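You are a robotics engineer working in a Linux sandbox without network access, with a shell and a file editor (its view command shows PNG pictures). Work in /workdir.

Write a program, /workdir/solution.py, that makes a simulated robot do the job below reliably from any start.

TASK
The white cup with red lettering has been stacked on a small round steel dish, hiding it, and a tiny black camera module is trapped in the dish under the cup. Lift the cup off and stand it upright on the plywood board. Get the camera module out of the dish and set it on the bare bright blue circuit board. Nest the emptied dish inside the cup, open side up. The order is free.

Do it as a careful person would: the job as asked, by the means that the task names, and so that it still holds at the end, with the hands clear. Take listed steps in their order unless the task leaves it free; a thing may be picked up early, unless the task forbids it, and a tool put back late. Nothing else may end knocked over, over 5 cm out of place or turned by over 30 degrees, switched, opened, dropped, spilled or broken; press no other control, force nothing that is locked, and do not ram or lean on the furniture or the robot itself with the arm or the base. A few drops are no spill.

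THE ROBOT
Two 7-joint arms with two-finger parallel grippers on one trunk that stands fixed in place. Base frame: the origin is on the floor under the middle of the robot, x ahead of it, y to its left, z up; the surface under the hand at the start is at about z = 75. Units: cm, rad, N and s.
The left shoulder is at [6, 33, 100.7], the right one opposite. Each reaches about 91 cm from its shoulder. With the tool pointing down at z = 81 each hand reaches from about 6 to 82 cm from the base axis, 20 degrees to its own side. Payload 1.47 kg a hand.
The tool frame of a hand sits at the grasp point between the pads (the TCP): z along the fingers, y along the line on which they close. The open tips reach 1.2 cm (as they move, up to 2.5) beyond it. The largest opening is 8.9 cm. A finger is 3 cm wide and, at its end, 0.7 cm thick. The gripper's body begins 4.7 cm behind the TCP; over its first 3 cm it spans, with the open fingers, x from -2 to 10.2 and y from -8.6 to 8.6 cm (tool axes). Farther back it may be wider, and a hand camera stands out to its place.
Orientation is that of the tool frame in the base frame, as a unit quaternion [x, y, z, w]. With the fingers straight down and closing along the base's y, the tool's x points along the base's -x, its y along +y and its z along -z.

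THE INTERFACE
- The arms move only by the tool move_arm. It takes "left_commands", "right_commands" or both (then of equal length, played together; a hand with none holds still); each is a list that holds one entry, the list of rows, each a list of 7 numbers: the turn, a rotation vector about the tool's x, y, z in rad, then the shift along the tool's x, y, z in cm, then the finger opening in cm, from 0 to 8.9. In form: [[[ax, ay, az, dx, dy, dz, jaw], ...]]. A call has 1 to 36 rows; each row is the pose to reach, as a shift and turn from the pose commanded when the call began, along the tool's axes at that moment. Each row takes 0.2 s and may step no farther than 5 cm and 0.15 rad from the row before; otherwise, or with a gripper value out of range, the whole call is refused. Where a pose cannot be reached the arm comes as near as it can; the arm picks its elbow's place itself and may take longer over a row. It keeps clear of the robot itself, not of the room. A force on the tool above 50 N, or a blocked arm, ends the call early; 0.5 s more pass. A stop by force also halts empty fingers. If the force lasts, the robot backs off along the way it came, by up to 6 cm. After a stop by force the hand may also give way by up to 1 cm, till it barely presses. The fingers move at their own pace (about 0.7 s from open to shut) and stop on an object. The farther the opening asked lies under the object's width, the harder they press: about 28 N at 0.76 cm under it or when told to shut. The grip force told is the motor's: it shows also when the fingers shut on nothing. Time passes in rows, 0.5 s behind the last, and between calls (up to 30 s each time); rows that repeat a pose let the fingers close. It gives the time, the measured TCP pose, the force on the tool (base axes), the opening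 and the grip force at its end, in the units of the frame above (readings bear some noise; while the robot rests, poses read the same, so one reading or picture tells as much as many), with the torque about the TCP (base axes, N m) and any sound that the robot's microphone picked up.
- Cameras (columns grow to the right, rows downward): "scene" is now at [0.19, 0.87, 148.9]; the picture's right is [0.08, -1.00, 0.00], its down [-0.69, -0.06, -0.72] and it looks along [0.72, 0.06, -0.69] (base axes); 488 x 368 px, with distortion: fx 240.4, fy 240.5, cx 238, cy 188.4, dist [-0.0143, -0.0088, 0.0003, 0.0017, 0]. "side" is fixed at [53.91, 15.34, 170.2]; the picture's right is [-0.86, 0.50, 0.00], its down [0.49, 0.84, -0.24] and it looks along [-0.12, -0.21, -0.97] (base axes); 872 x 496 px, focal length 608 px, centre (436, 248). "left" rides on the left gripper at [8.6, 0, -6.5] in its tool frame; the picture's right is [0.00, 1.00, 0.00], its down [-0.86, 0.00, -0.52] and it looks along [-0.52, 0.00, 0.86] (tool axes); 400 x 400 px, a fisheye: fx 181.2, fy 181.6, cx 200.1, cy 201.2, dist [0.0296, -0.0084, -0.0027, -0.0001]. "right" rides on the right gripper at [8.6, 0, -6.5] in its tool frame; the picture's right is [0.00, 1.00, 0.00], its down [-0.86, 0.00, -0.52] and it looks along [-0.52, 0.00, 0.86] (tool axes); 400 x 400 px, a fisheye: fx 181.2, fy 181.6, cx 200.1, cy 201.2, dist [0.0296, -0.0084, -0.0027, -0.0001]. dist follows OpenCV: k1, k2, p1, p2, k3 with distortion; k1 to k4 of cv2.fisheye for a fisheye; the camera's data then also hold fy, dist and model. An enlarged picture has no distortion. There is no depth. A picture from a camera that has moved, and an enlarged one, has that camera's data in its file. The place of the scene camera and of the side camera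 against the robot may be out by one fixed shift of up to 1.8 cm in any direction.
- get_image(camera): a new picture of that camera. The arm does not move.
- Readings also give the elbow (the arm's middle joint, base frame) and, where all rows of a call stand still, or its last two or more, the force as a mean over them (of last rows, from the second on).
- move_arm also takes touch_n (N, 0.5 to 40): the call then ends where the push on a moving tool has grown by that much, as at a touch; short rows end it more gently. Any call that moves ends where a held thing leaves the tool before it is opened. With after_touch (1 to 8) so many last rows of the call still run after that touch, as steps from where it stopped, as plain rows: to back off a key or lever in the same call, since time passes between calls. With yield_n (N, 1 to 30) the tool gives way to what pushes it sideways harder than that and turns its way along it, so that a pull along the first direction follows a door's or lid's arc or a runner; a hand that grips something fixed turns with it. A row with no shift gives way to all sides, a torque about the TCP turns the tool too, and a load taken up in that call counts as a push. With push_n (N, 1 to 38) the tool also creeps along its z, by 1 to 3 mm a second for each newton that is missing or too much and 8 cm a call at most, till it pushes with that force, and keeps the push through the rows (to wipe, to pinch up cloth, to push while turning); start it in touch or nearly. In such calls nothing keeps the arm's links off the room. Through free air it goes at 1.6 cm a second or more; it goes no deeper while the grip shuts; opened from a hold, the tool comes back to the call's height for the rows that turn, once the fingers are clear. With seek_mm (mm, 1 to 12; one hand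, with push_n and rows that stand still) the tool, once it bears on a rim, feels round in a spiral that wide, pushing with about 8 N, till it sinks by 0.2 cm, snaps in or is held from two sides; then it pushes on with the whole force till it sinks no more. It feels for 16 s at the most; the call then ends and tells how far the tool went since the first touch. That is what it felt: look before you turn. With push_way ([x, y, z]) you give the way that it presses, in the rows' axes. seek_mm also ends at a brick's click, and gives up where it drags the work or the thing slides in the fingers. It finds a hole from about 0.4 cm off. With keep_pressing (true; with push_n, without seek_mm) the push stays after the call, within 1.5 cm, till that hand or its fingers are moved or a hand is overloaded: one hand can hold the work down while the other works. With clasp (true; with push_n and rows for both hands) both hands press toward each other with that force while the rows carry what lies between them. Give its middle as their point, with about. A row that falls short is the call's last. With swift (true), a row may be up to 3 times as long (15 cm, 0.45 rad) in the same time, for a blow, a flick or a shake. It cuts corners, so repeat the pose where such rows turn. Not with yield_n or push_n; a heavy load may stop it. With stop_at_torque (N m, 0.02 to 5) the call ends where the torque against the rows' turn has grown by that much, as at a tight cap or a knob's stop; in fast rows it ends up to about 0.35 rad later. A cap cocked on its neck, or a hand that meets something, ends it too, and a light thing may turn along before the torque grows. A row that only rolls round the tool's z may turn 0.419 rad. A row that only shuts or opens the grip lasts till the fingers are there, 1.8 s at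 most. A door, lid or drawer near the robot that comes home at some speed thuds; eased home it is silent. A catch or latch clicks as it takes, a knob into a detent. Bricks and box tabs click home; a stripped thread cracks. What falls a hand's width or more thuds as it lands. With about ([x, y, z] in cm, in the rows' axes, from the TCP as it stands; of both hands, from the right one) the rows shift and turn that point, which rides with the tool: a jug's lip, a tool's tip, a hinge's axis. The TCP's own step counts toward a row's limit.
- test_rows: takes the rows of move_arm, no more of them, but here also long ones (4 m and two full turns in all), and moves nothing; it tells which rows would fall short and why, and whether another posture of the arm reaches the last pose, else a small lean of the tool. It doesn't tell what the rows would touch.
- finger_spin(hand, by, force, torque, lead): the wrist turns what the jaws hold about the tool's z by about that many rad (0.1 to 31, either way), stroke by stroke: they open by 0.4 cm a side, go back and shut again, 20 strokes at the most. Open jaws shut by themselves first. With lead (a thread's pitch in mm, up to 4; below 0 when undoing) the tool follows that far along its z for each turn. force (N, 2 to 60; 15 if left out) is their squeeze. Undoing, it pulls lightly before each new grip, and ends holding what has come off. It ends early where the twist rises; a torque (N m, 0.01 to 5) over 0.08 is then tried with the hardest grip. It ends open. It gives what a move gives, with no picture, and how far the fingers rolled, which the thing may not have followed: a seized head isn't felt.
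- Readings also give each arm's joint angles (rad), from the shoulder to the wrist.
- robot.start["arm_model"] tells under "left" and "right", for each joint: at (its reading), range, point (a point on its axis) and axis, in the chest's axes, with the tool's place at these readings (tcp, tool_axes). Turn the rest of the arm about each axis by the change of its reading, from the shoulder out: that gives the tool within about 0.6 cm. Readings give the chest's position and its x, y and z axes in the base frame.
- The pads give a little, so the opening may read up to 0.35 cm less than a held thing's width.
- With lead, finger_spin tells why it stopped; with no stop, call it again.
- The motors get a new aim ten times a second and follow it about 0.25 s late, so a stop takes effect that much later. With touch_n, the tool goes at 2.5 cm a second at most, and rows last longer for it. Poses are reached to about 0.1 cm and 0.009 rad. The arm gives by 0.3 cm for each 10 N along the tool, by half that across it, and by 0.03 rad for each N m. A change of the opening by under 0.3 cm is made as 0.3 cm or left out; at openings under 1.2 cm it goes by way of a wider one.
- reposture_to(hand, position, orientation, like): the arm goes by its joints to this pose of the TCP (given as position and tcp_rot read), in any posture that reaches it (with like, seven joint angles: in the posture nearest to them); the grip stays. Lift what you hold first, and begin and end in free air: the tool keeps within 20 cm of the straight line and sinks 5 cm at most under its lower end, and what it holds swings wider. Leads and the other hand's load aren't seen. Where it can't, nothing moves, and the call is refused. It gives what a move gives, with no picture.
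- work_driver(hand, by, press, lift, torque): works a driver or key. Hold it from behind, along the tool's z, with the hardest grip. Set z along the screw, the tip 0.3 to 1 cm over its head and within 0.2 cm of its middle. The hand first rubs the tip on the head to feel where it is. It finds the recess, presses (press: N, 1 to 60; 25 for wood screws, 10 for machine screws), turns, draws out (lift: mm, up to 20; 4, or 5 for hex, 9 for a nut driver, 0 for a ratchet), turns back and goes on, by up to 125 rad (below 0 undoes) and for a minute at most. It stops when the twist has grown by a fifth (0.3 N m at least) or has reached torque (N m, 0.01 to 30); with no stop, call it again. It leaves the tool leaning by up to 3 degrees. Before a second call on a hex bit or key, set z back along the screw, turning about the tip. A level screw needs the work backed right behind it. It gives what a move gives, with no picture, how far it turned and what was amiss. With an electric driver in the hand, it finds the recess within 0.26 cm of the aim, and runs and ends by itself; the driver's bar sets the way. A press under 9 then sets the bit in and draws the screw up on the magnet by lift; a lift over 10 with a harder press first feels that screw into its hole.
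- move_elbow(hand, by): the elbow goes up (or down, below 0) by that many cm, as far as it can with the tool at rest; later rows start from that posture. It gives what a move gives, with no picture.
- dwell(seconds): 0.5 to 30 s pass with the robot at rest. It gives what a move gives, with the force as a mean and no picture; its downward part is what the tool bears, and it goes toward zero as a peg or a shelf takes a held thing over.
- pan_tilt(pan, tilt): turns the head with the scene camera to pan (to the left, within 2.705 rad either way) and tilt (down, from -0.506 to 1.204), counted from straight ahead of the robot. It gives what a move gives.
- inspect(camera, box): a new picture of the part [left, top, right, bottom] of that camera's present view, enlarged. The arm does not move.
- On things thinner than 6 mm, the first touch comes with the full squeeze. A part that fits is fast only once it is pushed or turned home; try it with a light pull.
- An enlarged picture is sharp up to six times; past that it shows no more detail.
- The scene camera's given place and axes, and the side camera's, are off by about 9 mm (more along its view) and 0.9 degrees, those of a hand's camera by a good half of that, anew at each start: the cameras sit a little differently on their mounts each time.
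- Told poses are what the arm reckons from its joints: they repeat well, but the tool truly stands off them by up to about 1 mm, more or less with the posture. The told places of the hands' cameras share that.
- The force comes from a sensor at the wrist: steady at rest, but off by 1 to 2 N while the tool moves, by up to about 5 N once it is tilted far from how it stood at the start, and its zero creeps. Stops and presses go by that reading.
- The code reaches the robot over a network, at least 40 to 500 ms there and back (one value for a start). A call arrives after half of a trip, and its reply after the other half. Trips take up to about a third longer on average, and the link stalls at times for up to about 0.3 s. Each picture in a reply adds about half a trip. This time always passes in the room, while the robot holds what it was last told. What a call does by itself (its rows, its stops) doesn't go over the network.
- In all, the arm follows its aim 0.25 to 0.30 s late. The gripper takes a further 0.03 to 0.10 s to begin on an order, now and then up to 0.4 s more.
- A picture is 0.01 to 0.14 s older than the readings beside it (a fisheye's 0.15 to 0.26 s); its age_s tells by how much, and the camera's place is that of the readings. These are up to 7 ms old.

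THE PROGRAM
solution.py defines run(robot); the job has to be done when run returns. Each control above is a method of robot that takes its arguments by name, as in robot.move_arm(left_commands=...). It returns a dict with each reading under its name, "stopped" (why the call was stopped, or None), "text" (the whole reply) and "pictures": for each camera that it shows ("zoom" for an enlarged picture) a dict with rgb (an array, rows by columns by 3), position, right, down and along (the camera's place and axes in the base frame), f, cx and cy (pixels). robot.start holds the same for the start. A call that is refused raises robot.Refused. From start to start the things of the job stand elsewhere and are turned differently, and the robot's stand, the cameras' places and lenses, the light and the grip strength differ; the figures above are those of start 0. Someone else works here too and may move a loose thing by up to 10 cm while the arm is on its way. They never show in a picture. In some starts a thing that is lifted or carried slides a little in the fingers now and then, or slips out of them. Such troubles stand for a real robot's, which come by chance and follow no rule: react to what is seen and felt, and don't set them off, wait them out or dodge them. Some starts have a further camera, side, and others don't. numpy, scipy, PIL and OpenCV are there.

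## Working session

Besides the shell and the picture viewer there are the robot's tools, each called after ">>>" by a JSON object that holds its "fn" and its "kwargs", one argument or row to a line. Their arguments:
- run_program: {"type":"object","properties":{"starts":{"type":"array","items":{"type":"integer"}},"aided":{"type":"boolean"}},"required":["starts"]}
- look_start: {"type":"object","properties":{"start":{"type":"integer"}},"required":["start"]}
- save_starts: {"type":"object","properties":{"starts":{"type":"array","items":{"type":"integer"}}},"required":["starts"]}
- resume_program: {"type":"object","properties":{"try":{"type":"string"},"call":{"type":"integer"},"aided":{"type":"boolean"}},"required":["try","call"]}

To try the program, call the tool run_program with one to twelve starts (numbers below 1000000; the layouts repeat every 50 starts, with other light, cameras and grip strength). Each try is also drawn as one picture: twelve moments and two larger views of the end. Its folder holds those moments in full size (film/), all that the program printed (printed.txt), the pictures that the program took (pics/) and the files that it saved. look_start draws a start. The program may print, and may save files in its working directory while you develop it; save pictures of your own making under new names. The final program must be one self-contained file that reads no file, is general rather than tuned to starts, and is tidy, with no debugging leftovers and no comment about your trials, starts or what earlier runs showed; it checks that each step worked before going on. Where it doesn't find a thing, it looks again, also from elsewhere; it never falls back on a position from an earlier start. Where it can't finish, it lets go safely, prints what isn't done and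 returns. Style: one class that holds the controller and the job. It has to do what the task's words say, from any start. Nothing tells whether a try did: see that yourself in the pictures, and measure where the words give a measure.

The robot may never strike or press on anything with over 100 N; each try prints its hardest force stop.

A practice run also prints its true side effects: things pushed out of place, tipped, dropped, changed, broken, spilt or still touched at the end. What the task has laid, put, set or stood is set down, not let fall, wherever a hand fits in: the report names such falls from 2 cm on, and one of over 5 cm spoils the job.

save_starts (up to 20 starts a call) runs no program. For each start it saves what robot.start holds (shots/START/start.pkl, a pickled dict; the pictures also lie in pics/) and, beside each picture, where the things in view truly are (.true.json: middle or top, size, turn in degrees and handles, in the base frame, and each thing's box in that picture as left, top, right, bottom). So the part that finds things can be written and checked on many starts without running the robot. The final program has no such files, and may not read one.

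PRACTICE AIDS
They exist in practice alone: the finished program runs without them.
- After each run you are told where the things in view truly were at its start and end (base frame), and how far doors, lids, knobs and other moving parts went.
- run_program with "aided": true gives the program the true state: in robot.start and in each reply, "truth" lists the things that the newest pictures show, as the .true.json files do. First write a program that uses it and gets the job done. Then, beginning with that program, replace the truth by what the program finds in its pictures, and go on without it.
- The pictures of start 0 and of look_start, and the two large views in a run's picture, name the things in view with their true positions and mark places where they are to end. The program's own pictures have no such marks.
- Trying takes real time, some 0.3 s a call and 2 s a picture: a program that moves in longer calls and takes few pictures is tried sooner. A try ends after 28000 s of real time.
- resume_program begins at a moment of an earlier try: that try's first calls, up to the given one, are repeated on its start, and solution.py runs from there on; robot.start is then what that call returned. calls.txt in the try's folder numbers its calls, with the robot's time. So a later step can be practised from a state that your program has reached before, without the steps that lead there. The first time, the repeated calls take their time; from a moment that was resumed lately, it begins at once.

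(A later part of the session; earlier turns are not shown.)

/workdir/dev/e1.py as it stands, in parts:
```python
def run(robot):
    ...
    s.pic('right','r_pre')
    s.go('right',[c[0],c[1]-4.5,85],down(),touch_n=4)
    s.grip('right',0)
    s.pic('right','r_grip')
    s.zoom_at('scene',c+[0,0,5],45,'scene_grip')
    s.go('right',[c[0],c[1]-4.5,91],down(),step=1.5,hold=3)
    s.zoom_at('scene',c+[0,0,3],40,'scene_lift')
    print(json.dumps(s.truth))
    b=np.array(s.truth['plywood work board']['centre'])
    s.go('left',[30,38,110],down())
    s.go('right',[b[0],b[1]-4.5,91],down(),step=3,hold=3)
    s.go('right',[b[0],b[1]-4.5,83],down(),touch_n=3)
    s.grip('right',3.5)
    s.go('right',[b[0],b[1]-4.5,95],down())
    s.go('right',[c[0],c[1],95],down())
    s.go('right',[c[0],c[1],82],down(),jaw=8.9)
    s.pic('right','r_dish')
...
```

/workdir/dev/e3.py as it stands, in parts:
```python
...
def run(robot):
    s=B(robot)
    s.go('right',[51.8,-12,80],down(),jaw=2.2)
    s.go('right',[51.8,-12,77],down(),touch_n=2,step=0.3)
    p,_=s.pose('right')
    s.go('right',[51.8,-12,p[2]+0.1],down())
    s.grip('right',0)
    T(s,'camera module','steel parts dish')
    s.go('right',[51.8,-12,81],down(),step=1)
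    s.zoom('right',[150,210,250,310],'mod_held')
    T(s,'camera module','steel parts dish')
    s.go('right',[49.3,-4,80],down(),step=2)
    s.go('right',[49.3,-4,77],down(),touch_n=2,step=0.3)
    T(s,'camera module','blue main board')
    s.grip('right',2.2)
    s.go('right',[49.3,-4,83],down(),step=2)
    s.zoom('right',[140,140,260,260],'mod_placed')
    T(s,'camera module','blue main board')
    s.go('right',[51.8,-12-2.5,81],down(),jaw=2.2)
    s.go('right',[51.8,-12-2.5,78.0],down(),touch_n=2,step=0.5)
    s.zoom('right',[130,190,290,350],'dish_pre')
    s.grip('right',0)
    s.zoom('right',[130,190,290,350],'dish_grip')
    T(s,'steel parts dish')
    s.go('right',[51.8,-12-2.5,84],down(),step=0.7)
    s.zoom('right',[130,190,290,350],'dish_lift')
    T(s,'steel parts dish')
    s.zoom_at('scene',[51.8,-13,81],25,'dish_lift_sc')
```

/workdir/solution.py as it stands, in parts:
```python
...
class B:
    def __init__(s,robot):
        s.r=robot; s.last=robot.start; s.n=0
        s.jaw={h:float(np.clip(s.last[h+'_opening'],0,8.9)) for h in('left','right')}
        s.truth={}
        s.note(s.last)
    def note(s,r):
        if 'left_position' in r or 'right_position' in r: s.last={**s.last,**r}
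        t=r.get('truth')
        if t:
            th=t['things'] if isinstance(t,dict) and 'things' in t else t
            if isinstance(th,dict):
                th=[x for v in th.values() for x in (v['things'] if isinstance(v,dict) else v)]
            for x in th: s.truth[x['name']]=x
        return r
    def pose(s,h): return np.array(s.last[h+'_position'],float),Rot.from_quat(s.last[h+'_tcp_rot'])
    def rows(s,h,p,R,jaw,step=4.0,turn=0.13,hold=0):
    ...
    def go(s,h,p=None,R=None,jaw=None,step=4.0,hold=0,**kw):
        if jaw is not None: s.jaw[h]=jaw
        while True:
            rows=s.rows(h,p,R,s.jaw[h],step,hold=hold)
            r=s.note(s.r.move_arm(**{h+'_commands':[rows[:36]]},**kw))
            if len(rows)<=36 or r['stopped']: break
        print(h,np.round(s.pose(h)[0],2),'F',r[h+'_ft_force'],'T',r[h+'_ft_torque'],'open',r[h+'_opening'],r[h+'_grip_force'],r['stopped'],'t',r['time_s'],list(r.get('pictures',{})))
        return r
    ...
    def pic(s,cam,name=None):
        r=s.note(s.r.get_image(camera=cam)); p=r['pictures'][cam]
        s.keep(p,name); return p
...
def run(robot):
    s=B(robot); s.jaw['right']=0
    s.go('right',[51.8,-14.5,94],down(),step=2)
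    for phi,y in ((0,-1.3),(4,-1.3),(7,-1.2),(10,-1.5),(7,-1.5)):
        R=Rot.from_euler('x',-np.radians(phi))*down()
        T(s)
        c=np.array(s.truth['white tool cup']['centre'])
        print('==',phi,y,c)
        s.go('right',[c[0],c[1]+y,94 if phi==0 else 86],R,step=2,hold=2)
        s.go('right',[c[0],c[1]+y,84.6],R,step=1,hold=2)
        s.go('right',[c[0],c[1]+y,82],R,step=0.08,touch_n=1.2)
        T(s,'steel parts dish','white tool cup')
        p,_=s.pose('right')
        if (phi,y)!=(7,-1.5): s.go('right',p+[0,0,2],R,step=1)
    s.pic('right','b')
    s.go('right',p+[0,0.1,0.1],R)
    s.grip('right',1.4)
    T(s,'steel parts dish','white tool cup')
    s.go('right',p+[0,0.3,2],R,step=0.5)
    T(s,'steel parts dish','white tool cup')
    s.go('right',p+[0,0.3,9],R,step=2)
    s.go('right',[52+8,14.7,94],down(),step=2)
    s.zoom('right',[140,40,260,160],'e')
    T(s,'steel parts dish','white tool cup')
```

```bash
cd /workdir; cat > dev/core.py <<'E'
import cv2
import numpy as np
from scipy import ndimage
from scipy.optimize import least_squares
from scipy.spatial.transform import Rotation

TABLE = 75.0
SIDE = {"left": 1, "right": -1}
OPEN = 8.9
TIP = 2.5
CAMERA = np.array([8.6, 0.0, -6.5])
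UPRIGHT = np.zeros(2)
TRAVEL_Z = TABLE + 20.0


class Job:
    def __init__(self, robot):
        self.robot = robot
        self.state = dict(robot.start)
        self.jaw = {hand: OPEN for hand in SIDE}
        self.mount = {hand: np.zeros(6) for hand in SIDE}
        self.lens = {hand: self.in_tool_frame(hand, robot.start["pictures"][hand]) for hand in SIDE}
        self.shoulder = {}
        for hand in SIDE:
            model = robot.start["arm_model"][hand]
            points = np.array(model["point"])
            self.shoulder[hand] = points[1] + robot.start["chest position"]
            self.arm_length = np.linalg.norm(points[3] - points[1]) + np.linalg.norm(points[5] - points[3])
            axis = np.array(model["tool_axes"])[:, 2]
            wrist = np.array(model["tcp"]) - points[5]
            self.tool_length = abs(wrist @ axis)
            self.wrist_offset = np.linalg.norm(np.cross(wrist, axis))

    def call(self, control, **arguments):
        reply = getattr(self.robot, control)(**arguments)
        self.state.update(reply)
        return reply

    @staticmethod
    def heading(angle):
        return np.array([np.cos(angle), np.sin(angle)])

    @staticmethod
    def orientation(yaw, lean=UPRIGHT):
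        return (Rotation.from_rotvec([lean[1], -lean[0], 0]) * Rotation.from_rotvec([0, 0, yaw])
                * Rotation.from_quat([0, 1, 0, 0]))

    def pose(self, hand):
        return np.array(self.state[hand + "_position"], float), Rotation.from_quat(self.state[hand + "_tcp_rot"])

    def bearing(self, hand, point):
        return np.arctan2(point[1] - self.shoulder[hand][1], point[0] - self.shoulder[hand][0])

    def yaw_at(self, hand, point, wrist=135):
        return self.bearing(hand, point) + SIDE[hand] * np.radians(wrist)

    def attitude(self, hand):
        position, rotation = self.pose(hand)
        axis = rotation.apply([0, 0, 1])
        sideways = max(np.hypot(*axis[:2]), 1e-9)
        lean = axis[:2] / sideways * np.arctan2(sideways, -axis[2])
        upright = Rotation.from_rotvec([-lean[1], lean[0], 0]) * rotation
        across = upright.apply([0, 1, 0])
        yaw = np.arctan2(-across[0], across[1])
        expected = self.yaw_at(hand, position, 180 + np.degrees(self.state[hand + "_joint angles"][6]))
        return yaw + 2 * np.pi * round((expected - yaw) / (2 * np.pi)), lean

    def slack(self, hand, position, lean=UPRIGHT):
        axis = self.orientation(0, lean).apply([0, 0, 1])
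        flange = np.asarray(position) - self.tool_length * axis - self.shoulder[hand]
        along = flange @ axis
        across = np.linalg.norm(flange - along * axis) - self.wrist_offset
        return self.arm_length - 2.2 - np.hypot(along, across)

    def move(self, hand, position, yaw=None, lean=None, step=4.0, touch=None):
        position = np.asarray(position, float)
        now = self.attitude(hand)
        yaw = now[0] if yaw is None else yaw
        lean = now[1] if lean is None else np.asarray(lean, float)
        for _ in range(12):
            start, rotation = self.pose(hand)
            yaw0, lean0 = self.attitude(hand)
            turn = abs(yaw - yaw0) + np.linalg.norm(lean - lean0)
            count = int(max(1, np.ceil(np.linalg.norm(position - start) / step), np.ceil(turn / 0.12)))
            rows = []
            for t in np.arange(1, min(count, 24 if turn > 2.8 else 34) + 1) / count:
                goal = self.orientation(yaw0 + t * (yaw - yaw0), lean0 + t * (lean - lean0))
                row = [*(rotation.inv() * goal).as_rotvec(), *rotation.inv().apply(t * (position - start))]
                rows.append([float(v) for v in row] + [self.jaw[hand]])
            last_leg = len(rows) == count
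            options = {"touch_n": touch} if touch else {}
            reply = self.call("move_arm", **{hand + "_commands": [rows + rows[-1:] * 2 * last_leg]}, **options)
            if reply["stopped"] or last_leg:
                break
        return reply["stopped"]

    def set_jaw(self, hand, opening):
        self.jaw[hand] = float(opening)
        self.call("move_arm", **{hand + "_commands": [[[0, 0, 0, 0, 0, 0, self.jaw[hand]]] * 2]})
        return self.state[hand + "_opening"]

    def in_tool_frame(self, hand, picture):
        position, rotation = self.pose(hand)
        lens = {key: picture[key] for key in ("f", "fy", "cx", "cy", "dist", "model") if key in picture}
        lens["axes"] = rotation.inv().apply([picture["right"], picture["down"], picture["along"]])
        lens["position"] = rotation.inv().apply(picture["position"] - position)
        return lens
E
cat > dev/e5.py <<'E'

import pickle, json
class Dev(Job):
    def __init__(s,robot):
        s.truth={}; s.log=[]; s.tag='start'
        super().__init__(robot); s.note(robot.start)
    def note(s,r):
        for x in r.get('truth') or []:
            o=s.truth.get(x['name'])
            if o and np.linalg.norm(np.subtract(o['centre'],x['centre']))>0.6: print('      truth',x['name'],o['centre'],'->',x['centre'],x.get('tilt'),x.get('yaw'),'t',r['time_s'])
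            s.truth[x['name']]=x
    def call(s,control,**a):
        r=super().call(control,**a); s.note(r)
        if control=='move_arm':
            h='left' if 'left_commands' in a else 'right'
            print(f"{s.tag:10s} t={r['time_s']} {h} {r[h+'_position']} j7={r[h+'_joint angles'][6]} F={r[h+'_ft_force']} op={r[h+'_opening']} {(r['stopped'] or '')[:110]}")
        return r
    def snap(s,hand,point=None,radius=None):
        if point is None: r=s.call('get_image',camera=hand); p=r['pictures'][hand]
        else:
            pos,rot=s.pose(hand); L=s.lens[hand]; ax=rot.apply(L['axes'])
            cam=dict(L,position=pos+rot.apply(L['position']),right=ax[0],down=ax[1],along=ax[2])
            a=np.linspace(0,6.28,16); uv=project(cam,np.array(point)+radius*np.c_[np.cos(a),np.sin(a),0*a])
            c=(uv.min(0)+uv.max(0))/2; h=min(max((uv.max(0)-uv.min(0)).max()/2,34),150); c=np.clip(c,h,400-h)
            r=s.call('inspect',camera=hand,box=[int(v) for v in (*(c-h),*(c+h))]); p=r['pictures']['zoom']
        s.log.append(dict(tag=s.tag,hand=hand,pic=p,pose=(r[hand+'_position'],r[hand+'_tcp_rot']),opening=r[hand+'_opening'],truth=dict(s.truth),now=[x['name'] for x in r.get('truth') or []]))
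    def T(s,n): return np.array(s.truth[n]['centre'])
    def travel(s,hand,p,yaw,lean=UPRIGHT):
        q=s.pose(hand)[0]; z=max(TRAVEL_Z,min(q[2],p[2]))
        if q[2]<z-1: s.move(hand,[q[0],q[1],z])
        s.move(hand,[p[0],p[1],max(z,p[2])],yaw,lean)
        if p[2]<z-0.1: s.move(hand,p,yaw,lean)
        s.move(hand,p,yaw,lean)
        e=np.linalg.norm(s.pose(hand)[0]-p)
        if e>0.3: print('!!!! short',e,p,s.slack(hand,p,lean))
    def over(s,hand,P,height,wrist=135):
        yaw=s.yaw_at(hand,P,wrist); p=np.r_[P[:2]+8.6*s.heading(yaw),P[2]+height-6.5]
        while s.slack(hand,[p[0],p[1],max(p[2],TRAVEL_Z)])<0: p[:2]-=s.heading(s.bearing(hand,p))
        s.travel(hand,p,yaw)
    def park(s,hand):
        p=np.array([36,SIDE[hand]*34,112.]); s.travel(hand,p,s.yaw_at(hand,p,135))
    def use(s,hand):
        o='left' if hand=='right' else 'right'
        if np.linalg.norm(s.pose(o)[0]-[36,SIDE[o]*34,112.])>2: s.park(o)
    def go(s):
        print(s.arm_length,s.tool_length,s.wrist_offset)
        CUP,PLY,BLUE,DISH,MOD='white tool cup','plywood work board','blue main board','steel parts dish','camera module'
        s.tag='survey'
        for hand in ('left','right'):
            s.use(hand); s.jaw[hand]=0.
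            for x,y,h,w in ((36,20,36,60),(52,6,32,120),(70,10,30,190),(50,26,26,260)):
                s.over(hand,np.array([x,SIDE[hand]*y,TABLE]),h,w); s.snap(hand)
        cup=s.T(CUP); ply=s.T(PLY)
        hand=max(SIDE,key=lambda h:min(s.slack(h,[*cup[:2],88]),s.slack(h,[*ply[:2],94]),np.linalg.norm(ply[:2]-s.shoulder[h][:2])-24))
        s.use(hand); sg=-SIDE[hand]
        s.tag='ply'; s.over(hand,ply,26); s.snap(hand,ply,17)
        s.tag='cup'; s.jaw[hand]=3.5
        for k in range(3):
            cup=s.T(CUP); s.over(hand,cup+[0,0,5.25],16); s.snap(hand,cup+[0,0,5.25],7)
            if np.linalg.norm(cup-s.T(CUP))>0.5: continue
            yaw=s.attitude(hand)[0]; p=cup[:2]-sg*4.5*s.heading(yaw+np.pi/2)
            s.tag='cup_pre'; s.travel(hand,np.r_[p,cup[2]+5.25+4],yaw); s.snap(hand)
            if np.linalg.norm(cup-s.T(CUP))<0.5: break
        s.move(hand,np.r_[p,cup[2]+5.25-0.8],step=0.5,touch=3); s.set_jaw(hand,0); z=cup[2]+5.25-0.8+1.6
        s.tag='cup_lift'; s.move(hand,np.r_[p,z],step=0.5); s.snap(hand)
        for k in range(2):
            ply=s.T(PLY); yaw=s.yaw_at(hand,ply); p=ply[:2]-sg*4.5*s.heading(yaw+np.pi/2)
            s.tag='cup_carry'; s.move(hand,np.r_[p,z],yaw,UPRIGHT,step=2); s.snap(hand)
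            if np.linalg.norm(ply-s.T(PLY))<0.5: break
        s.move(hand,np.r_[p,z-3.5],step=0.2,touch=2.5); s.set_jaw(hand,2.5)
        s.tag='cup_set'; s.over(hand,np.r_[ply[:2],86.4],16); s.snap(hand,np.r_[ply[:2],86.4],7); s.snap(hand)
        chand=hand
        blue=s.T(BLUE)
        hand=max(SIDE,key=lambda h:min(s.slack(h,[*cup[:2],88]),s.slack(h,[*blue[:2],80])))
        s.use(hand); s.jaw[hand]=2.2
        s.tag='blue'; s.over(hand,blue,20,180); s.snap(hand); s.snap(hand,blue,7)
        s.tag='dish_far'; s.over(hand,np.r_[cup[:2],76],26); s.snap(hand)
        dish=s.T(DISH); s.tag='dish'; s.over(hand,dish,14); s.snap(hand,dish,5)
        blue=s.T(BLUE); out=s.heading(s.bearing(hand,blue)); tilt=0
        while s.slack(hand,np.r_[blue[:2],79.5],tilt*out)<0: tilt+=0.05
        print('tilt',tilt)
        m=s.T(MOD); y0=np.radians(s.truth[MOD]['yaw']); want=s.yaw_at(hand,m,180)
        yaw=y0+np.pi/2*round((want-y0)/(np.pi/2))
        def grasp(yaw):
            lean=-tilt*s.heading(yaw); R=s.orientation(yaw,lean)
            c=R.apply([-1.1,0,2.1]); k=min(1,tilt/0.35)
            off=R.apply([-1.1*k,0,2.1]); return lean,np.r_[-off[:2],-c[2]+0.4]
        lean,off=grasp(yaw); p=np.r_[m[:2],75.4]+off
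        s.tag='mod_pre'; s.move(hand,p+[0,0,2.5],yaw,lean); s.move(hand,p+[0,0,2.0],yaw,lean); s.snap(hand); s.snap(hand,dish,5)
        s.move(hand,p+[0,0,0.6],step=.5,touch=2); s.move(hand,p-[0,0,0.6],step=0.12,touch=2); q=s.pose(hand)[0]; s.move(hand,q+[0,0,0.1]); s.set_jaw(hand,0)
        s.tag='mod_lift'; s.move(hand,q+[0,0,3.2],step=0.8); s.snap(hand); print(s.truth[MOD])
        for k in range(2):
            blue=s.T(BLUE); yaw=s.yaw_at(hand,blue,180 if tilt else 100); lean,off=grasp(yaw); p=np.r_[blue[:2],75.3]+off
            s.tag='mod_carry'; s.move(hand,p+[0,0,3.3],yaw,lean,step=2,touch=5); s.move(hand,p+[0,0,3.3],yaw,lean); s.snap(hand); s.snap(hand,blue,7)
            if np.linalg.norm(blue-s.T(BLUE))<0.5: break
        s.move(hand,p+[0,0,0.8],step=.5,touch=2); s.move(hand,p-[0,0,0.8],step=0.12,touch=2); s.set_jaw(hand,2.2)
        s.move(hand,p+[0,0,4],step=1)
        s.tag='mod_set'; s.over(hand,blue,20,180); s.snap(hand,blue,7); print(s.truth[MOD])
        hand=chand; s.use(hand); sg=-SIDE[hand]; s.jaw[hand]=2.2
        s.tag='cup2'; cup=s.T(CUP); s.over(hand,cup+[0,0,5.25],16); s.snap(hand,cup+[0,0,5.25],7)
        s.tag='dish2'; dish=s.T(DISH); s.over(hand,dish,14); s.snap(hand,dish,5); dish=s.T(DISH)
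        yaw=s.attitude(hand)[0]; p=dish[:2]-sg*2.7*s.heading(yaw+np.pi/2)
        s.move(hand,np.r_[p,80],yaw,UPRIGHT); s.move(hand,np.r_[p,80],yaw,UPRIGHT); s.snap(hand); s.move(hand,np.r_[p,77.9],step=0.2,touch=2); s.set_jaw(hand,0)
        s.tag='dish_lift'; s.move(hand,np.r_[p,82],step=0.6); pos,rot=s.pose(hand); s.snap(hand,pos+rot.apply([0,sg*2.5,3.2]),4.5); print(s.truth[DISH],rot.inv().apply(s.T(DISH)-pos))
        s.move(hand,np.r_[p,93.5],step=2)
        for k in range(2):
            cup=s.T(CUP); yaw=s.yaw_at(hand,cup); d=sg*s.heading(yaw+np.pi/2); p=cup[:2]-1.3*d
            s.tag='dish_over'; s.move(hand,np.r_[p,93.5],yaw,-0.09*d,step=2); s.move(hand,np.r_[p,93.5],yaw,-0.09*d); s.snap(hand); s.snap(hand,cup+[0,0,5.25],7)
            if np.linalg.norm(cup-s.T(CUP))<0.5: break
        pos,rot=s.pose(hand); s.snap(hand,pos+rot.apply([0,sg*2.5,3.2]),4.5); print(s.truth[DISH],rot.inv().apply(s.T(DISH)-pos))
        s.move(hand,np.r_[p,84.4],step=0.5,touch=2); s.move(hand,np.r_[p,82.6],step=0.08,touch=1.2); q=s.pose(hand)[0]
        s.move(hand,q+[*(0.1*d),0.15]); s.set_jaw(hand,1.4); s.move(hand,q+[*(0.4*d),2],step=0.5)
        s.tag='nested'; s.over(hand,cup+[0,0,5.25],14); s.snap(hand,cup+[0,0,5.25],7); print(s.truth[DISH],s.truth[CUP])
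def project(p,P):
    d=np.asarray(P,float)-p['position']; x=d@p['right']; y=d@p['down']; z=d@p['along']
    r=np.hypot(x,y)+1e-12; t=np.arctan2(r,z); k=p['dist']; t2=t*t
    td=t*(1+t2*(k[0]+t2*(k[1]+t2*(k[2]+t2*k[3]))))
    return np.stack([p['f']*x/r*td+p['cx'],p['fy']*y/r*td+p['cy']],-1)
def run(robot):
    s=Dev(robot)
    try: s.go()
    except Exception:
        import traceback; print(traceback.format_exc())
    pickle.dump(s.log,open('log.pkl','wb'))
E
cat dev/core.py dev/e5.py > solution.py; python3 -c "import solution"
```

```text
(no output)
```

>>> {"fn": "run_program", "kwargs": {
  "starts": [1,20],
  "aided": true
}}

```text
start 1: the program ran to its end; ended at 10 s after 5 calls; force stops 0; side effects: none; picture: runs/010_start1/film.png
truly, at the start (base frame, cm): white tool cup middle [46.8, -12.0, 81.7], turned 90.0 degrees; plywood work board middle [40.2, 13.4, 75.4], turned -107.0 degrees; blue main board middle [56.1, -3.8, 75.1], turned 115.0 degrees; pale phone mid-frame middle [59.0, -28.0, 75.3], turned 95.0 degrees; tweezers leg middle [35.3, -40.0, 75.4], turned to -0.0 degrees (shut 0.0, open 5.0); steel tweezers middle [34.7, -39.0, 75.4], turned 90.0 degrees; black board brush middle [55.5, 11.5, 75.8], turned 87.0 degrees
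truly, at the end (base frame, cm): white tool cup middle [46.8, -12.0, 81.7], turned 90.0 degrees; plywood work board middle [40.2, 13.4, 75.4], turned -107.0 degrees; blue main board middle [56.1, -3.8, 75.1], turned 115.0 degrees; red screwdriver middle [57.5, 27.5, 75.6], turned 160.0 degrees; black board brush middle [55.5, 11.5, 75.8], turned 87.0 degrees; tweezers leg middle [35.3, -40.0, 75.4], turned to -0.0 degrees (shut 0.0, open 5.0); steel tweezers middle [34.7, -39.0, 75.4], turned 90.0 degrees; solder reel middle [64.0, 7.5, 76.3], turned 90.0 degrees; dark phone mid-frame middle [69.0, 24.5, 75.3], turned 82.0 degrees; red glue box middle [67.5, 46.0, 81.0], turned 95.0 degrees; red tool kit box middle [69.0, 45.2, 77.1], turned 84.0 degrees; pale phone mid-frame middle [59.0, -28.0, 75.3], turned 95.0 degrees; white adaptor box middle [56.5, -55.0, 78.0], turned 86.0 degrees
truly, parts that move: tweezers leg turns from 0 (shut) to 5 (open) degrees: -0 at the start, -0 to -0 on the way, -0 at the end
64.87386183943183 24.655452 7.671601764653323
survey     t=5.0 right [36.01, -34.01, 112.05] j7=-0.508 F=[-0.1, 0.1, -0.2] op=8.89 
survey     t=6.2 right [35.99, -33.99, 111.94] j7=-0.508 F=[-0.1, 0.0, 0.1] op=8.89 
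survey     t=8.4 left [42.89, 25.14, 104.48] j7=-2.14 F=[0.0, -0.2, 0.0] op=0.0 
survey     t=9.6 left [42.9, 25.13, 104.5] j7=-2.14 F=[0.0, -0.2, 0.0] op=0.0 
Traceback (most recent call last):
  File "solution.py", line 228, in run
    try: s.go()
         ~~~~^^
  File "solution.py", line 159, in go
    s.over(hand,np.array([x,SIDE[hand]*y,TABLE]),h,w); s.snap(hand)
                                                       ~~~~~~^^^^^^
  File "solution.py", line 133, in snap
    s.log.append(dict(tag=s.tag,hand=hand,pic=p,pose=(r[hand+'_position'],r[hand+'_tcp_rot']),opening=r[hand+'_opening'],truth=dict(s.truth),now=[x['name'] for x in r.get('truth') or []]))
                                                      ~^^^^^^^^^^^^^^^^^^
KeyError: 'left_position'

start 20: the program ran to its end; ended at 11 s after 5 calls; force stops 0; side effects: none; picture: runs/010_start20/film.png
truly, at the start (base frame, cm): white tool cup middle [51.8, -12.0, 81.7], turned 90.0 degrees; plywood work board middle [47.9, 9.5, 75.4], turned -82.0 degrees; blue main board middle [81.3, 3.2, 75.3], turned -92.0 degrees; tweezers leg middle [40.3, -40.0, 75.4], turned to -0.0 degrees (shut 0.0, open 5.0); steel tweezers middle [39.7, -39.0, 75.4], turned 90.0 degrees; pale phone mid-frame middle [64.0, -28.0, 75.3], turned 95.0 degrees; black board brush middle [60.5, 11.5, 75.8], turned 87.0 degrees
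truly, at the end (base frame, cm): white tool cup middle [51.8, -12.0, 81.7], turned 90.0 degrees; plywood work board middle [47.9, 9.5, 75.4], turned -82.0 degrees; blue main board middle [81.3, 3.2, 75.3], turned -92.0 degrees; black board brush middle [60.5, 11.5, 75.8], turned 87.0 degrees; red screwdriver middle [62.5, 27.5, 75.6], turned 160.0 degrees; steel tweezers middle [39.7, -39.0, 75.4], turned 90.0 degrees; tweezers leg middle [40.3, -40.0, 75.4], turned to -0.0 degrees (shut 0.0, open 5.0); solder reel middle [69.0, 7.5, 76.3], turned 90.0 degrees; dark phone mid-frame middle [74.0, 24.5, 75.3], turned 82.0 degrees; red glue box middle [72.5, 46.0, 81.0], turned 95.0 degrees
truly, parts that move: tweezers leg turns from 0 (shut) to 5 (open) degrees: -0 at the start, -0 to -0 on the way, -0 at the end
64.8823532334313 24.668791000000002 7.622009615004036
survey     t=5.2 right [36.0, -33.98, 112.02] j7=-0.422 F=[0.0, 0.2, 0.1] op=8.89 
survey     t=6.7 right [36.0, -33.99, 112.02] j7=-0.422 F=[0.0, 0.2, 0.1] op=8.89 
survey     t=9.2 left [42.85, 25.16, 104.54] j7=-2.154 F=[-0.3, 0.0, -0.1] op=0.0 
survey     t=10.7 left [43.0, 25.03, 104.46] j7=-2.159 F=[0.2, 0.1, 0.0] op=0.0 
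Traceback (most recent call last):
  File "solution.py", line 228, in run
    try: s.go()
         ~~~~^^
  File "solution.py", line 159, in go
    s.over(hand,np.array([x,SIDE[hand]*y,TABLE]),h,w); s.snap(hand)
                                                       ~~~~~~^^^^^^
  File "solution.py", line 133, in snap
    s.log.append(dict(tag=s.tag,hand=hand,pic=p,pose=(r[hand+'_position'],r[hand+'_tcp_rot']),opening=r[hand+'_opening'],truth=dict(s.truth),now=[x['name'] for x in r.get('truth') or []]))
                                                      ~^^^^^^^^^^^^^^^^^^
KeyError: 'left_position'
```

```bash
cd /workdir; python3 - <<'E'
s=open('dev/e5.py').read()
s=s.replace("pose=(r[hand+'_position'],r[hand+'_tcp_rot']),opening=r[hand+'_opening']","pose=(s.state[hand+'_position'],s.state[hand+'_tcp_rot']),opening=s.state[hand+'_opening']")
s=s.replace("'t',r['time_s'])","'t',r.get('time_s'))")
s=s.replace("        s.move(hand,p,yaw,lean)\n        e=","        if np.linalg.norm(s.pose(hand)[0]-p)>0.15: s.move(hand,p,yaw,lean)\n        e=")
s=s.replace("    pickle.dump(s.log,open('log.pkl','wb'))","    pickle.dump(dict(lens=s.lens,log=s.log),open('log.pkl','wb'))\n    print('\\n'*1500)")
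s=s.replace("print('\\n'*1500)","print(' '*1500)")
open('dev/e5.py','w').write(s)
E
cat dev/core.py dev/e5.py > solution.py; python3 -c "import solution"
```

```text
(no output)
```

>>> {"fn": "run_program", "kwargs": {
  "starts": [1,20],
  "aided": true
}}

```text
start 1: the program ran to its end; ended at 157 s after 100 calls; force stops 0; side effects: none; picture: runs/011_start1/film.png
truly, at the start (base frame, cm): white tool cup middle [46.8, -12.0, 81.7], turned 90.0 degrees; plywood work board middle [40.2, 13.4, 75.4], turned -107.0 degrees; blue main board middle [56.1, -3.8, 75.1], turned 115.0 degrees; pale phone mid-frame middle [59.0, -28.0, 75.3], turned 95.0 degrees; tweezers leg middle [35.3, -40.0, 75.4], turned to -0.0 degrees (shut 0.0, open 5.0); steel tweezers middle [34.7, -39.0, 75.4], turned 90.0 degrees; black board brush middle [55.5, 11.5, 75.8], turned 87.0 degrees
truly, at the end (base frame, cm): white tool cup middle [40.0, 13.3, 81.2], turned 116.0 degrees; plywood work board middle [40.2, 13.4, 75.4], turned -107.0 degrees; camera module middle [56.1, -3.8, 75.6], turned -160.0 degrees; blue main board middle [56.1, -3.8, 75.1], turned 115.0 degrees; steel parts dish middle [39.4, 12.8, 77.0], turned 118.0 degrees; black board brush middle [55.5, 11.5, 75.8], turned 87.0 degrees; solder reel middle [64.0, 7.5, 76.3], turned 90.0 degrees; red screwdriver middle [57.5, 27.5, 75.6], turned 160.0 degrees; dark phone mid-frame middle [69.0, 24.5, 75.3], turned 82.0 degrees; phone battery middle [77.6, 10.6, 75.4], turned 88.0 degrees; small green sensor board middle [77.2, 16.2, 75.7], turned 100.0 degrees; opened white phone middle [77.8, 13.4, 75.3], turned 86.0 degrees; iron stand middle [78.3, -10.3, 79.2], turned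 90.0 degrees; pale phone mid-frame middle [59.0, -28.0, 75.3], turned 95.0 degrees
truly, parts that move: tweezers leg turns from 0 (shut) to 5 (open) degrees: -0 at the start, -0 to -0 on the way, -0 at the end
.5, 0.0, 0.0] op=0.66 stopped in row 20 (right hand): the force on the tool changed by as much as was asked; the commanded pose now 
dish_over  t=149.9 right [38.9, 13.16, 83.16] j7=-1.154 F=[-0.2, -0.1, -0.5] op=0.66 
      truth steel parts dish [41.0, 13.4, 79.4] -> [39.4, 12.8, 77.0] 0 117.0 t 151.1
dish_over  t=151.1 right [38.91, 13.17, 83.21] j7=-1.152 F=[0.1, 0.3, 1.0] op=1.4 
dish_over  t=152.9 right [39.26, 13.26, 85.03] j7=-1.138 F=[-0.4, 0.2, -0.4] op=1.4 
nested     t=154.5 right [39.26, 13.26, 94.99] j7=-1.068 F=[-0.2, 0.1, -0.4] op=1.4 
nested     t=156.1 right [41.43, 4.83, 94.97] j7=-1.112 F=[-0.3, 0.3, -0.4] op=1.4 
nested     t=157.2 right [41.38, 4.79, 93.97] j7=-1.103 F=[-0.2, 0.1, -0.4] op=1.4 
{'name': 'steel parts dish', 'centre': [39.4, 12.8, 77.0], 'size': [6.6, 6.4, 1.4], 'yaw': 118.0, 'tilt': 0, 'foot_top_z': [76.3, 77.7]} {'name': 'white tool cup', 'centre': [40.0, 13.3, 81.2], 'size': [9.6, 9.4, 10.5], 'yaw': 116.0, 'tilt': 0, 'foot_top_z': [75.9, 86.4]}

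start 20: the program ran to its end; ended at 207 s after 102 calls; force stops 0; side effects: none; picture: runs/011_start20/film.png
truly, at the start (base frame, cm): white tool cup middle [51.8, -12.0, 81.7], turned 90.0 degrees; plywood work board middle [47.9, 9.5, 75.4], turned -82.0 degrees; blue main board middle [81.3, 3.2, 75.3], turned -92.0 degrees; tweezers leg middle [40.3, -40.0, 75.4], turned to -0.0 degrees (shut 0.0, open 5.0); steel tweezers middle [39.7, -39.0, 75.4], turned 90.0 degrees; pale phone mid-frame middle [64.0, -28.0, 75.3], turned 95.0 degrees; black board brush middle [60.5, 11.5, 75.8], turned 87.0 degrees
truly, at the end (base frame, cm): white tool cup middle [47.5, 9.4, 81.2], turned 112.0 degrees; plywood work board middle [47.9, 9.5, 75.4], turned -82.0 degrees; camera module middle [81.4, 3.2, 75.7], turned 69.0 degrees; blue main board middle [81.3, 3.2, 75.3], turned -92.0 degrees; steel parts dish middle [47.1, 9.1, 77.0], turned 113.0 degrees; black board brush middle [60.5, 11.5, 75.8], turned 87.0 degrees; solder reel middle [69.0, 7.5, 76.3], turned 90.0 degrees; red screwdriver middle [62.5, 27.5, 75.6], turned 160.0 degrees; pale phone mid-frame middle [64.0, -28.0, 75.3], turned 95.0 degrees; dark phone mid-frame middle [74.0, 24.5, 75.3], turned 82.0 degrees; iron stand middle [83.3, -10.3, 79.2], turned 90.0 degrees; phone battery middle [82.6, 10.6, 75.4], turned 88.0 degrees; brass wool middle [83.9, -10.3, 76.4], turned 90.0 degrees; small green sensor board middle [82.2, 16.2, 75.7], turned 100.0 degrees; opened white phone middle [82.8, 13.4, 75.3], turned 86.0 degrees
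truly, parts that move: tweezers leg turns from 0 (shut) to 5 (open) degrees: -0 at the start, -0 to -0 on the way, -0 at the end
15 F=[-0.2, 0.2, 0.4] op=0.72 stopped in row 20 (right hand): the force on the tool changed by as much as was asked; the commanded pose now 
dish_over  t=197.9 right [46.42, 9.45, 83.23] j7=-1.15 F=[-0.5, -0.1, 0.0] op=0.72 
      truth steel parts dish [48.6, 9.5, 79.8] -> [47.1, 9.1, 77.0] 0 113.0 t 199.4
dish_over  t=199.4 right [46.42, 9.46, 83.24] j7=-1.15 F=[-0.5, 0.1, 0.4] op=1.41 
dish_over  t=201.4 right [46.77, 9.39, 85.0] j7=-1.14 F=[-0.2, 0.1, -0.1] op=1.41 
nested     t=203.3 right [46.7, 9.39, 95.05] j7=-1.075 F=[-0.4, 0.4, -0.1] op=1.41 
nested     t=205.3 right [47.67, 0.78, 94.96] j7=-1.141 F=[0.2, 0.1, -0.1] op=1.41 
nested     t=206.8 right [47.74, 0.83, 93.99] j7=-1.141 F=[-0.1, 0.0, -0.1] op=1.41 
{'name': 'steel parts dish', 'centre': [47.1, 9.1, 77.0], 'size': [6.6, 6.4, 1.4], 'yaw': 113.0, 'tilt': 0, 'foot_top_z': [76.3, 77.7]} {'name': 'white tool cup', 'centre': [47.5, 9.4, 81.2], 'size': [9.6, 9.4, 10.5], 'yaw': 112.0, 'tilt': 0, 'foot_top_z': [75.9, 86.4]}
```

```bash
cd /workdir; cut -c1-170 runs/011_start20/printed.txt; grep -v "^[a-z_0-9]* *t=" runs/011_start1/printed.txt | cut -c1-200
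```

```text
64.8823532334313 24.668791000000002 7.622009615004036
survey     t=5.2 right [36.0, -33.98, 112.02] j7=-0.422 F=[0.0, 0.2, 0.1] op=8.89 
survey     t=7.7 left [42.95, 25.13, 104.53] j7=-2.157 F=[-0.3, 0.0, 0.0] op=0.0 
survey     t=11.2 left [52.06, 14.58, 100.46] j7=-1.208 F=[-0.2, 0.2, 0.0] op=0.0 
survey     t=15.5 left [61.52, 11.47, 98.55] j7=0.077 F=[-0.1, 0.3, -0.1] op=0.0 
survey     t=19.7 left [47.17, 17.83, 94.97] j7=1.635 F=[0.1, 0.0, -0.1] op=0.0 
survey     t=21.3 left [47.22, 17.9, 94.53] j7=1.634 F=[-0.3, -0.1, -0.3] op=0.0 
survey     t=26.6 left [35.98, 33.99, 111.98] j7=-0.209 F=[-0.2, 0.3, -0.3] op=0.0 
survey     t=30.9 right [42.91, -25.14, 104.47] j7=-1.861 F=[-0.4, 0.0, 0.1] op=0.0 
survey     t=34.3 right [52.03, -14.61, 100.55] j7=-1.293 F=[-0.1, 0.1, -0.1] op=0.0 
survey     t=38.5 right [61.55, -11.42, 98.43] j7=-0.154 F=[-0.2, 0.0, -0.1] op=0.0 
survey     t=42.7 right [47.19, -17.9, 95.02] j7=0.988 F=[0.2, 0.0, 0.0] op=0.0 
survey     t=44.1 right [47.23, -17.89, 94.47] j7=0.986 F=[0.2, 0.4, 0.1] op=0.0 
ply        t=50.7 right [47.97, 0.9, 94.96] j7=-1.178 F=[0.0, -0.1, -0.1] op=0.0 
cup        t=53.8 right [48.79, -20.04, 96.36] j7=-0.716 F=[-0.1, 0.0, -0.1] op=3.5 
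cup_pre    t=56.3 right [47.59, -10.4, 95.11] j7=-0.82 F=[-0.1, -0.3, -0.2] op=3.5 
cup_pre    t=58.0 right [47.52, -10.53, 90.89] j7=-0.913 F=[0.0, 0.2, 0.0] op=3.5 
cup_pre    t=61.9 right [47.56, -10.37, 86.19] j7=-1.004 F=[0.1, -0.2, 0.0] op=3.5 
cup_pre    t=63.6 right [47.73, -10.4, 86.33] j7=-0.993 F=[0.4, -1.0, 2.7] op=0.65 
      truth white tool cup [51.7, -12.0, 81.7] -> [51.3, -12.0, 82.8] 3 89.0 t 65.5
cup_lift   t=65.5 right [47.44, -10.42, 87.53] j7=-0.984 F=[-0.1, 0.1, -1.2] op=0.61 
      truth white tool cup [51.3, -12.0, 82.8] -> [47.6, 9.4, 83.1] 3 110.0 t 69.6
cup_carry  t=69.6 right [43.4, 9.47, 87.81] j7=-1.044 F=[-0.1, -0.1, -1.3] op=0.61 
      truth white tool cup [47.6, 9.4, 83.1] -> [47.7, 9.4, 81.4] 3 110.0 t 73.2
cup_carry  t=73.2 right [43.46, 9.46, 86.06] j7=-1.056 F=[-0.1, 0.0, -0.1] op=0.61 stopped in row 11 (right hand): the force on the tool changed by as much as was asked; 
cup_carry  t=74.9 right [43.37, 9.47, 86.04] j7=-1.063 F=[0.0, -0.2, 0.0] op=2.47 
cup_set    t=76.7 right [43.46, 9.47, 95.05] j7=-0.997 F=[-0.2, 0.0, 0.2] op=2.47 
cup_set    t=78.6 right [47.89, 0.86, 95.89] j7=-1.136 F=[0.1, 0.1, 0.3] op=2.47 
cup_set    t=83.1 right [35.86, -33.88, 111.97] j7=-0.187 F=[0.0, 0.2, 0.2] op=2.47 
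cup_set    t=84.6 right [36.02, -34.06, 112.09] j7=-0.197 F=[-0.3, 0.0, -0.1] op=2.47 
blue       t=88.2 left [67.75, 8.53, 95.07] j7=-0.265 F=[-0.4, -0.2, 0.2] op=2.2 
blue       t=90.0 left [67.66, 8.58, 88.74] j7=-0.312 F=[-0.4, -0.2, 0.3] op=2.2 
dish_far   t=93.2 left [67.69, 8.62, 95.05] j7=-0.269 F=[-0.2, 0.0, 0.1] op=2.2 
dish_far   t=96.4 left [51.74, -3.38, 95.51] j7=-1.129 F=[-0.6, -0.3, -0.1] op=2.2 
dish       t=98.4 left [51.74, -3.38, 95.01] j7=-1.127 F=[-0.2, -0.5, 0.1] op=2.2 
dish       t=100.3 left [51.78, -3.43, 83.15] j7=-1.208 F=[-0.2, -0.2, 0.1] op=2.2 
tilt 0.49999999999999994
mod_pre    t=105.7 left [51.71, -12.04, 80.73] j7=0.454 F=[-0.6, -0.4, -0.3] op=2.2 
mod_pre    t=107.3 left [51.7, -11.96, 80.14] j7=0.45 F=[-0.4, -0.6, -0.1] op=2.2 
mod_pre    t=110.3 left [51.76, -11.98, 78.79] j7=0.449 F=[-0.3, -0.2, -0.1] op=2.2 
mod_pre    t=112.7 left [51.79, -12.01, 78.29] j7=0.449 F=[-0.5, 0.1, 0.6] op=2.2 stopped in row 7 (left hand): the force on the tool changed by as much as was asked; the
mod_pre    t=114.2 left [51.81, -11.99, 78.39] j7=0.449 F=[-0.5, -0.5, 0.0] op=2.2 
mod_pre    t=115.7 left [51.81, -12.0, 78.39] j7=0.449 F=[-0.4, -0.6, -0.1] op=1.22 
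      truth camera module [51.8, -12.0, 75.8] -> [51.7, -12.1, 78.8] 0 90.0 t 117.8
mod_lift   t=117.8 left [51.78, -12.01, 81.41] j7=0.461 F=[-0.5, -0.6, -0.1] op=1.22 
{'name': 'camera module', 'centre': [51.7, -12.1, 78.8], 'size': [1.2, 1.2, 0.8], 'yaw': 90.0, 'tilt': 0, 'foot_top_z': [78.4, 79.2]}
      truth camera module [51.7, -12.1, 78.8] -> [81.2, 3.3, 79.0] 1 69.0 t 132.9
mod_carry  t=132.9 left [81.14, 3.31, 81.62] j7=-0.34 F=[-0.5, -0.4, 0.1] op=1.22 
mod_carry  t=134.4 left [81.27, 3.16, 81.32] j7=-0.325 F=[-0.2, -0.1, 0.1] op=1.22 
      truth camera module [81.3, 3.2, 78.8] -> [81.3, 3.2, 76.3] 0 69.0 t 137.8
mod_carry  t=137.8 left [81.29, 3.21, 78.93] j7=-0.332 F=[-0.3, -0.4, 0.1] op=1.22 
mod_carry  t=140.2 left [81.31, 3.19, 78.36] j7=-0.33 F=[-0.2, -0.3, 0.6] op=1.22 stopped in row 8 (left hand): the force on the tool changed by as much as was asked; the
mod_carry  t=141.7 left [81.31, 3.19, 78.36] j7=-0.33 F=[-0.3, -0.5, -0.1] op=2.2 
mod_carry  t=143.8 left [81.24, 3.22, 82.06] j7=-0.319 F=[-0.4, -0.2, -0.1] op=2.2 
mod_set    t=145.9 left [81.26, 3.23, 95.04] j7=-0.229 F=[0.0, -0.1, 0.1] op=2.2 
mod_set    t=148.1 left [67.73, 8.55, 95.01] j7=-0.23 F=[0.1, -0.3, 0.0] op=2.2 
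mod_set    t=149.8 left [67.67, 8.6, 88.71] j7=-0.267 F=[-0.2, -0.1, -0.2] op=2.2 
{'name': 'camera module', 'centre': [81.4, 3.2, 75.7], 'size': [1.2, 1.2, 0.8], 'yaw': 69.0, 'tilt': 9, 'foot_top_z': [75.3, 76.2]}
mod_set    t=152.3 left [67.7, 8.58, 95.07] j7=-0.241 F=[-0.3, -0.2, -0.1] op=2.2 
mod_set    t=156.1 left [36.1, 34.08, 112.01] j7=-0.26 F=[0.1, -0.2, 0.0] op=2.2 
cup2       t=159.5 right [47.72, 0.83, 96.0] j7=-1.155 F=[0.1, 0.0, 0.0] op=2.2 
dish2      t=162.6 right [48.91, -20.08, 95.01] j7=-0.761 F=[-0.1, 0.2, -0.1] op=2.2 
dish2      t=164.6 right [48.83, -20.11, 83.19] j7=-1.229 F=[0.1, 0.0, 0.0] op=2.2 
dish2      t=167.0 right [49.21, -11.04, 79.96] j7=-1.155 F=[0.0, 0.1, 0.2] op=2.2 
dish2      t=168.5 right [49.32, -11.05, 79.96] j7=-1.157 F=[-0.1, -0.1, 0.0] op=2.2 
dish2      t=172.7 right [49.27, -11.13, 77.95] j7=-1.189 F=[-0.2, 0.0, -0.1] op=2.2 
dish2      t=174.1 right [49.32, -11.13, 78.12] j7=-1.182 F=[-0.9, -0.6, 3.6] op=0.99 
      truth steel parts dish [51.9, -12.0, 75.8] -> [51.6, -11.9, 78.5] 21 89.0 t 176.9
dish_lift  t=176.9 right [49.25, -11.06, 81.8] j7=-1.129 F=[-0.3, 0.2, -0.5] op=0.72 
{'name': 'steel parts dish', 'centre': [51.6, -11.9, 78.5], 'size': [6.6, 6.4, 1.4], 'yaw': 89.0, 'tilt': 21, 'foot_top_z': [76.4, 80.6]} [0.03022864 2.49543307 3.3      
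      truth steel parts dish [51.6, -11.9, 78.5] -> [51.5, -11.9, 90.2] 21 89.0 t 179.8
dish_lift  t=179.8 right [49.22, -11.05, 93.49] j7=-0.916 F=[-0.3, 0.4, -0.5] op=0.72 
      truth steel parts dish [51.5, -11.9, 90.2] -> [48.5, 9.5, 90.0] 27 109.0 t 183.3
dish_over  t=183.3 right [46.34, 9.44, 93.47] j7=-1.073 F=[-0.1, -0.1, 0.0] op=0.68 
dish_over  t=184.8 right [46.35, 9.35, 93.55] j7=-1.087 F=[0.0, 0.2, -0.1] op=0.68 
{'name': 'steel parts dish', 'centre': [48.5, 9.4, 90.1], 'size': [6.6, 6.4, 1.4], 'yaw': 109.0, 'tilt': 27, 'foot_top_z': [87.6, 92.6]} [0.0443958  2.44908709 3.24461114
      truth steel parts dish [48.5, 9.4, 90.1] -> [48.4, 9.5, 80.9] 27 109.0 t 191.5
dish_over  t=191.5 right [46.25, 9.42, 84.37] j7=-1.143 F=[0.0, 0.1, -0.3] op=0.68 
      truth steel parts dish [48.4, 9.5, 80.9] -> [48.5, 9.5, 79.6] 27 109.0 t 196.4
dish_over  t=196.4 right [46.33, 9.44, 83.05] j7=-1.15 F=[-0.2, 0.2, 0.4] op=0.72 stopped in row 20 (right hand): the force on the tool changed by as much as was asked; t
dish_over  t=197.9 right [46.42, 9.45, 83.23] j7=-1.15 F=[-0.5, -0.1, 0.0] op=0.72 
      truth steel parts dish [48.6, 9.5, 79.8] -> [47.1, 9.1, 77.0] 0 113.0 t 199.4
dish_over  t=199.4 right [46.42, 9.46, 83.24] j7=-1.15 F=[-0.5, 0.1, 0.4] op=1.41 
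dish_over  t=201.4 right [46.77, 9.39, 85.0] j7=-1.14 F=[-0.2, 0.1, -0.1] op=1.41 
nested     t=203.3 right [46.7, 9.39, 95.05] j7=-1.075 F=[-0.4, 0.4, -0.1] op=1.41 
nested     t=205.3 right [47.67, 0.78, 94.96] j7=-1.141 F=[0.2, 0.1, -0.1] op=1.41 
nested     t=206.8 right [47.74, 0.83, 93.99] j7=-1.141 F=[-0.1, 0.0, -0.1] op=1.41 
{'name': 'steel parts dish', 'centre': [47.1, 9.1, 77.0], 'size': [6.6, 6.4, 1.4], 'yaw': 113.0, 'tilt': 0, 'foot_top_z': [76.3, 77.7]} {'name': 'white tool cup', 'centre
                                                                                                                                                                          
64.87386183943183 24.655452 7.671601764653323
      truth white tool cup [46.7, -12.0, 81.7] -> [46.4, -12.0, 83.0] 3 88.0 t 56.1
      truth white tool cup [46.4, -12.0, 83.0] -> [40.0, 13.3, 83.1] 3 114.0 t 60.4
      truth white tool cup [40.0, 13.3, 83.1] -> [40.0, 13.3, 81.3] 3 114.0 t 63.4
tilt 0
      truth camera module [46.8, -12.0, 75.8] -> [46.8, -12.0, 78.9] 0 90.0 t 91.7
{'name': 'camera module', 'centre': [46.8, -12.0, 78.9], 'size': [1.2, 1.2, 0.8], 'yaw': 90.0, 'tilt': 0, 'foot_top_z': [78.5, 79.2]}
      truth camera module [46.8, -12.0, 78.9] -> [56.1, -3.8, 78.8] 0 -160.0 t 97.7
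      truth camera module [56.1, -3.8, 78.8] -> [56.1, -3.8, 76.3] 0 -160.0 t 101.3
      truth camera module [56.1, -3.8, 76.3] -> [56.1, -3.8, 75.6] 0 -160.0 t 103.5
{'name': 'camera module', 'centre': [56.1, -3.8, 75.6], 'size': [1.2, 1.2, 0.8], 'yaw': -160.0, 'tilt': 7, 'foot_top_z': [75.1, 76.0]}
      truth steel parts dish [46.9, -11.9, 75.8] -> [46.6, -11.8, 78.5] 22 91.0 t 131.4
{'name': 'steel parts dish', 'centre': [46.6, -11.8, 78.5], 'size': [6.6, 6.4, 1.4], 'yaw': 91.0, 'tilt': 22, 'foot_top_z': [76.3, 80.7]} [0.02499884 2.48205743 3.26603215]
      truth steel parts dish [46.6, -11.8, 78.5] -> [46.5, -11.8, 90.3] 23 91.0 t 133.7
      truth steel parts dish [46.5, -11.8, 90.3] -> [40.9, 13.3, 89.7] 29 116.0 t 137.8
{'name': 'steel parts dish', 'centre': [41.0, 13.4, 89.8], 'size': [6.6, 6.4, 1.4], 'yaw': 116.0, 'tilt': 28, 'foot_top_z': [87.3, 92.2]} [-0.05996498  2.47577636  3.49517319]
      truth steel parts dish [41.0, 13.4, 89.8] -> [40.9, 13.3, 80.7] 28 116.0 t 144.1
      truth steel parts dish [40.9, 13.3, 80.7] -> [41.0, 13.5, 79.3] 28 116.0 t 148.7
      truth steel parts dish [41.0, 13.4, 79.4] -> [39.4, 12.8, 77.0] 0 117.0 t 151.1
{'name': 'steel parts dish', 'centre': [39.4, 12.8, 77.0], 'size': [6.6, 6.4, 1.4], 'yaw': 118.0, 'tilt': 0, 'foot_top_z': [76.3, 77.7]} {'name': 'white tool cup', 'centre': [40.0, 13.3, 81.2], 'size'
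                                                                                                                                                                                                        
```

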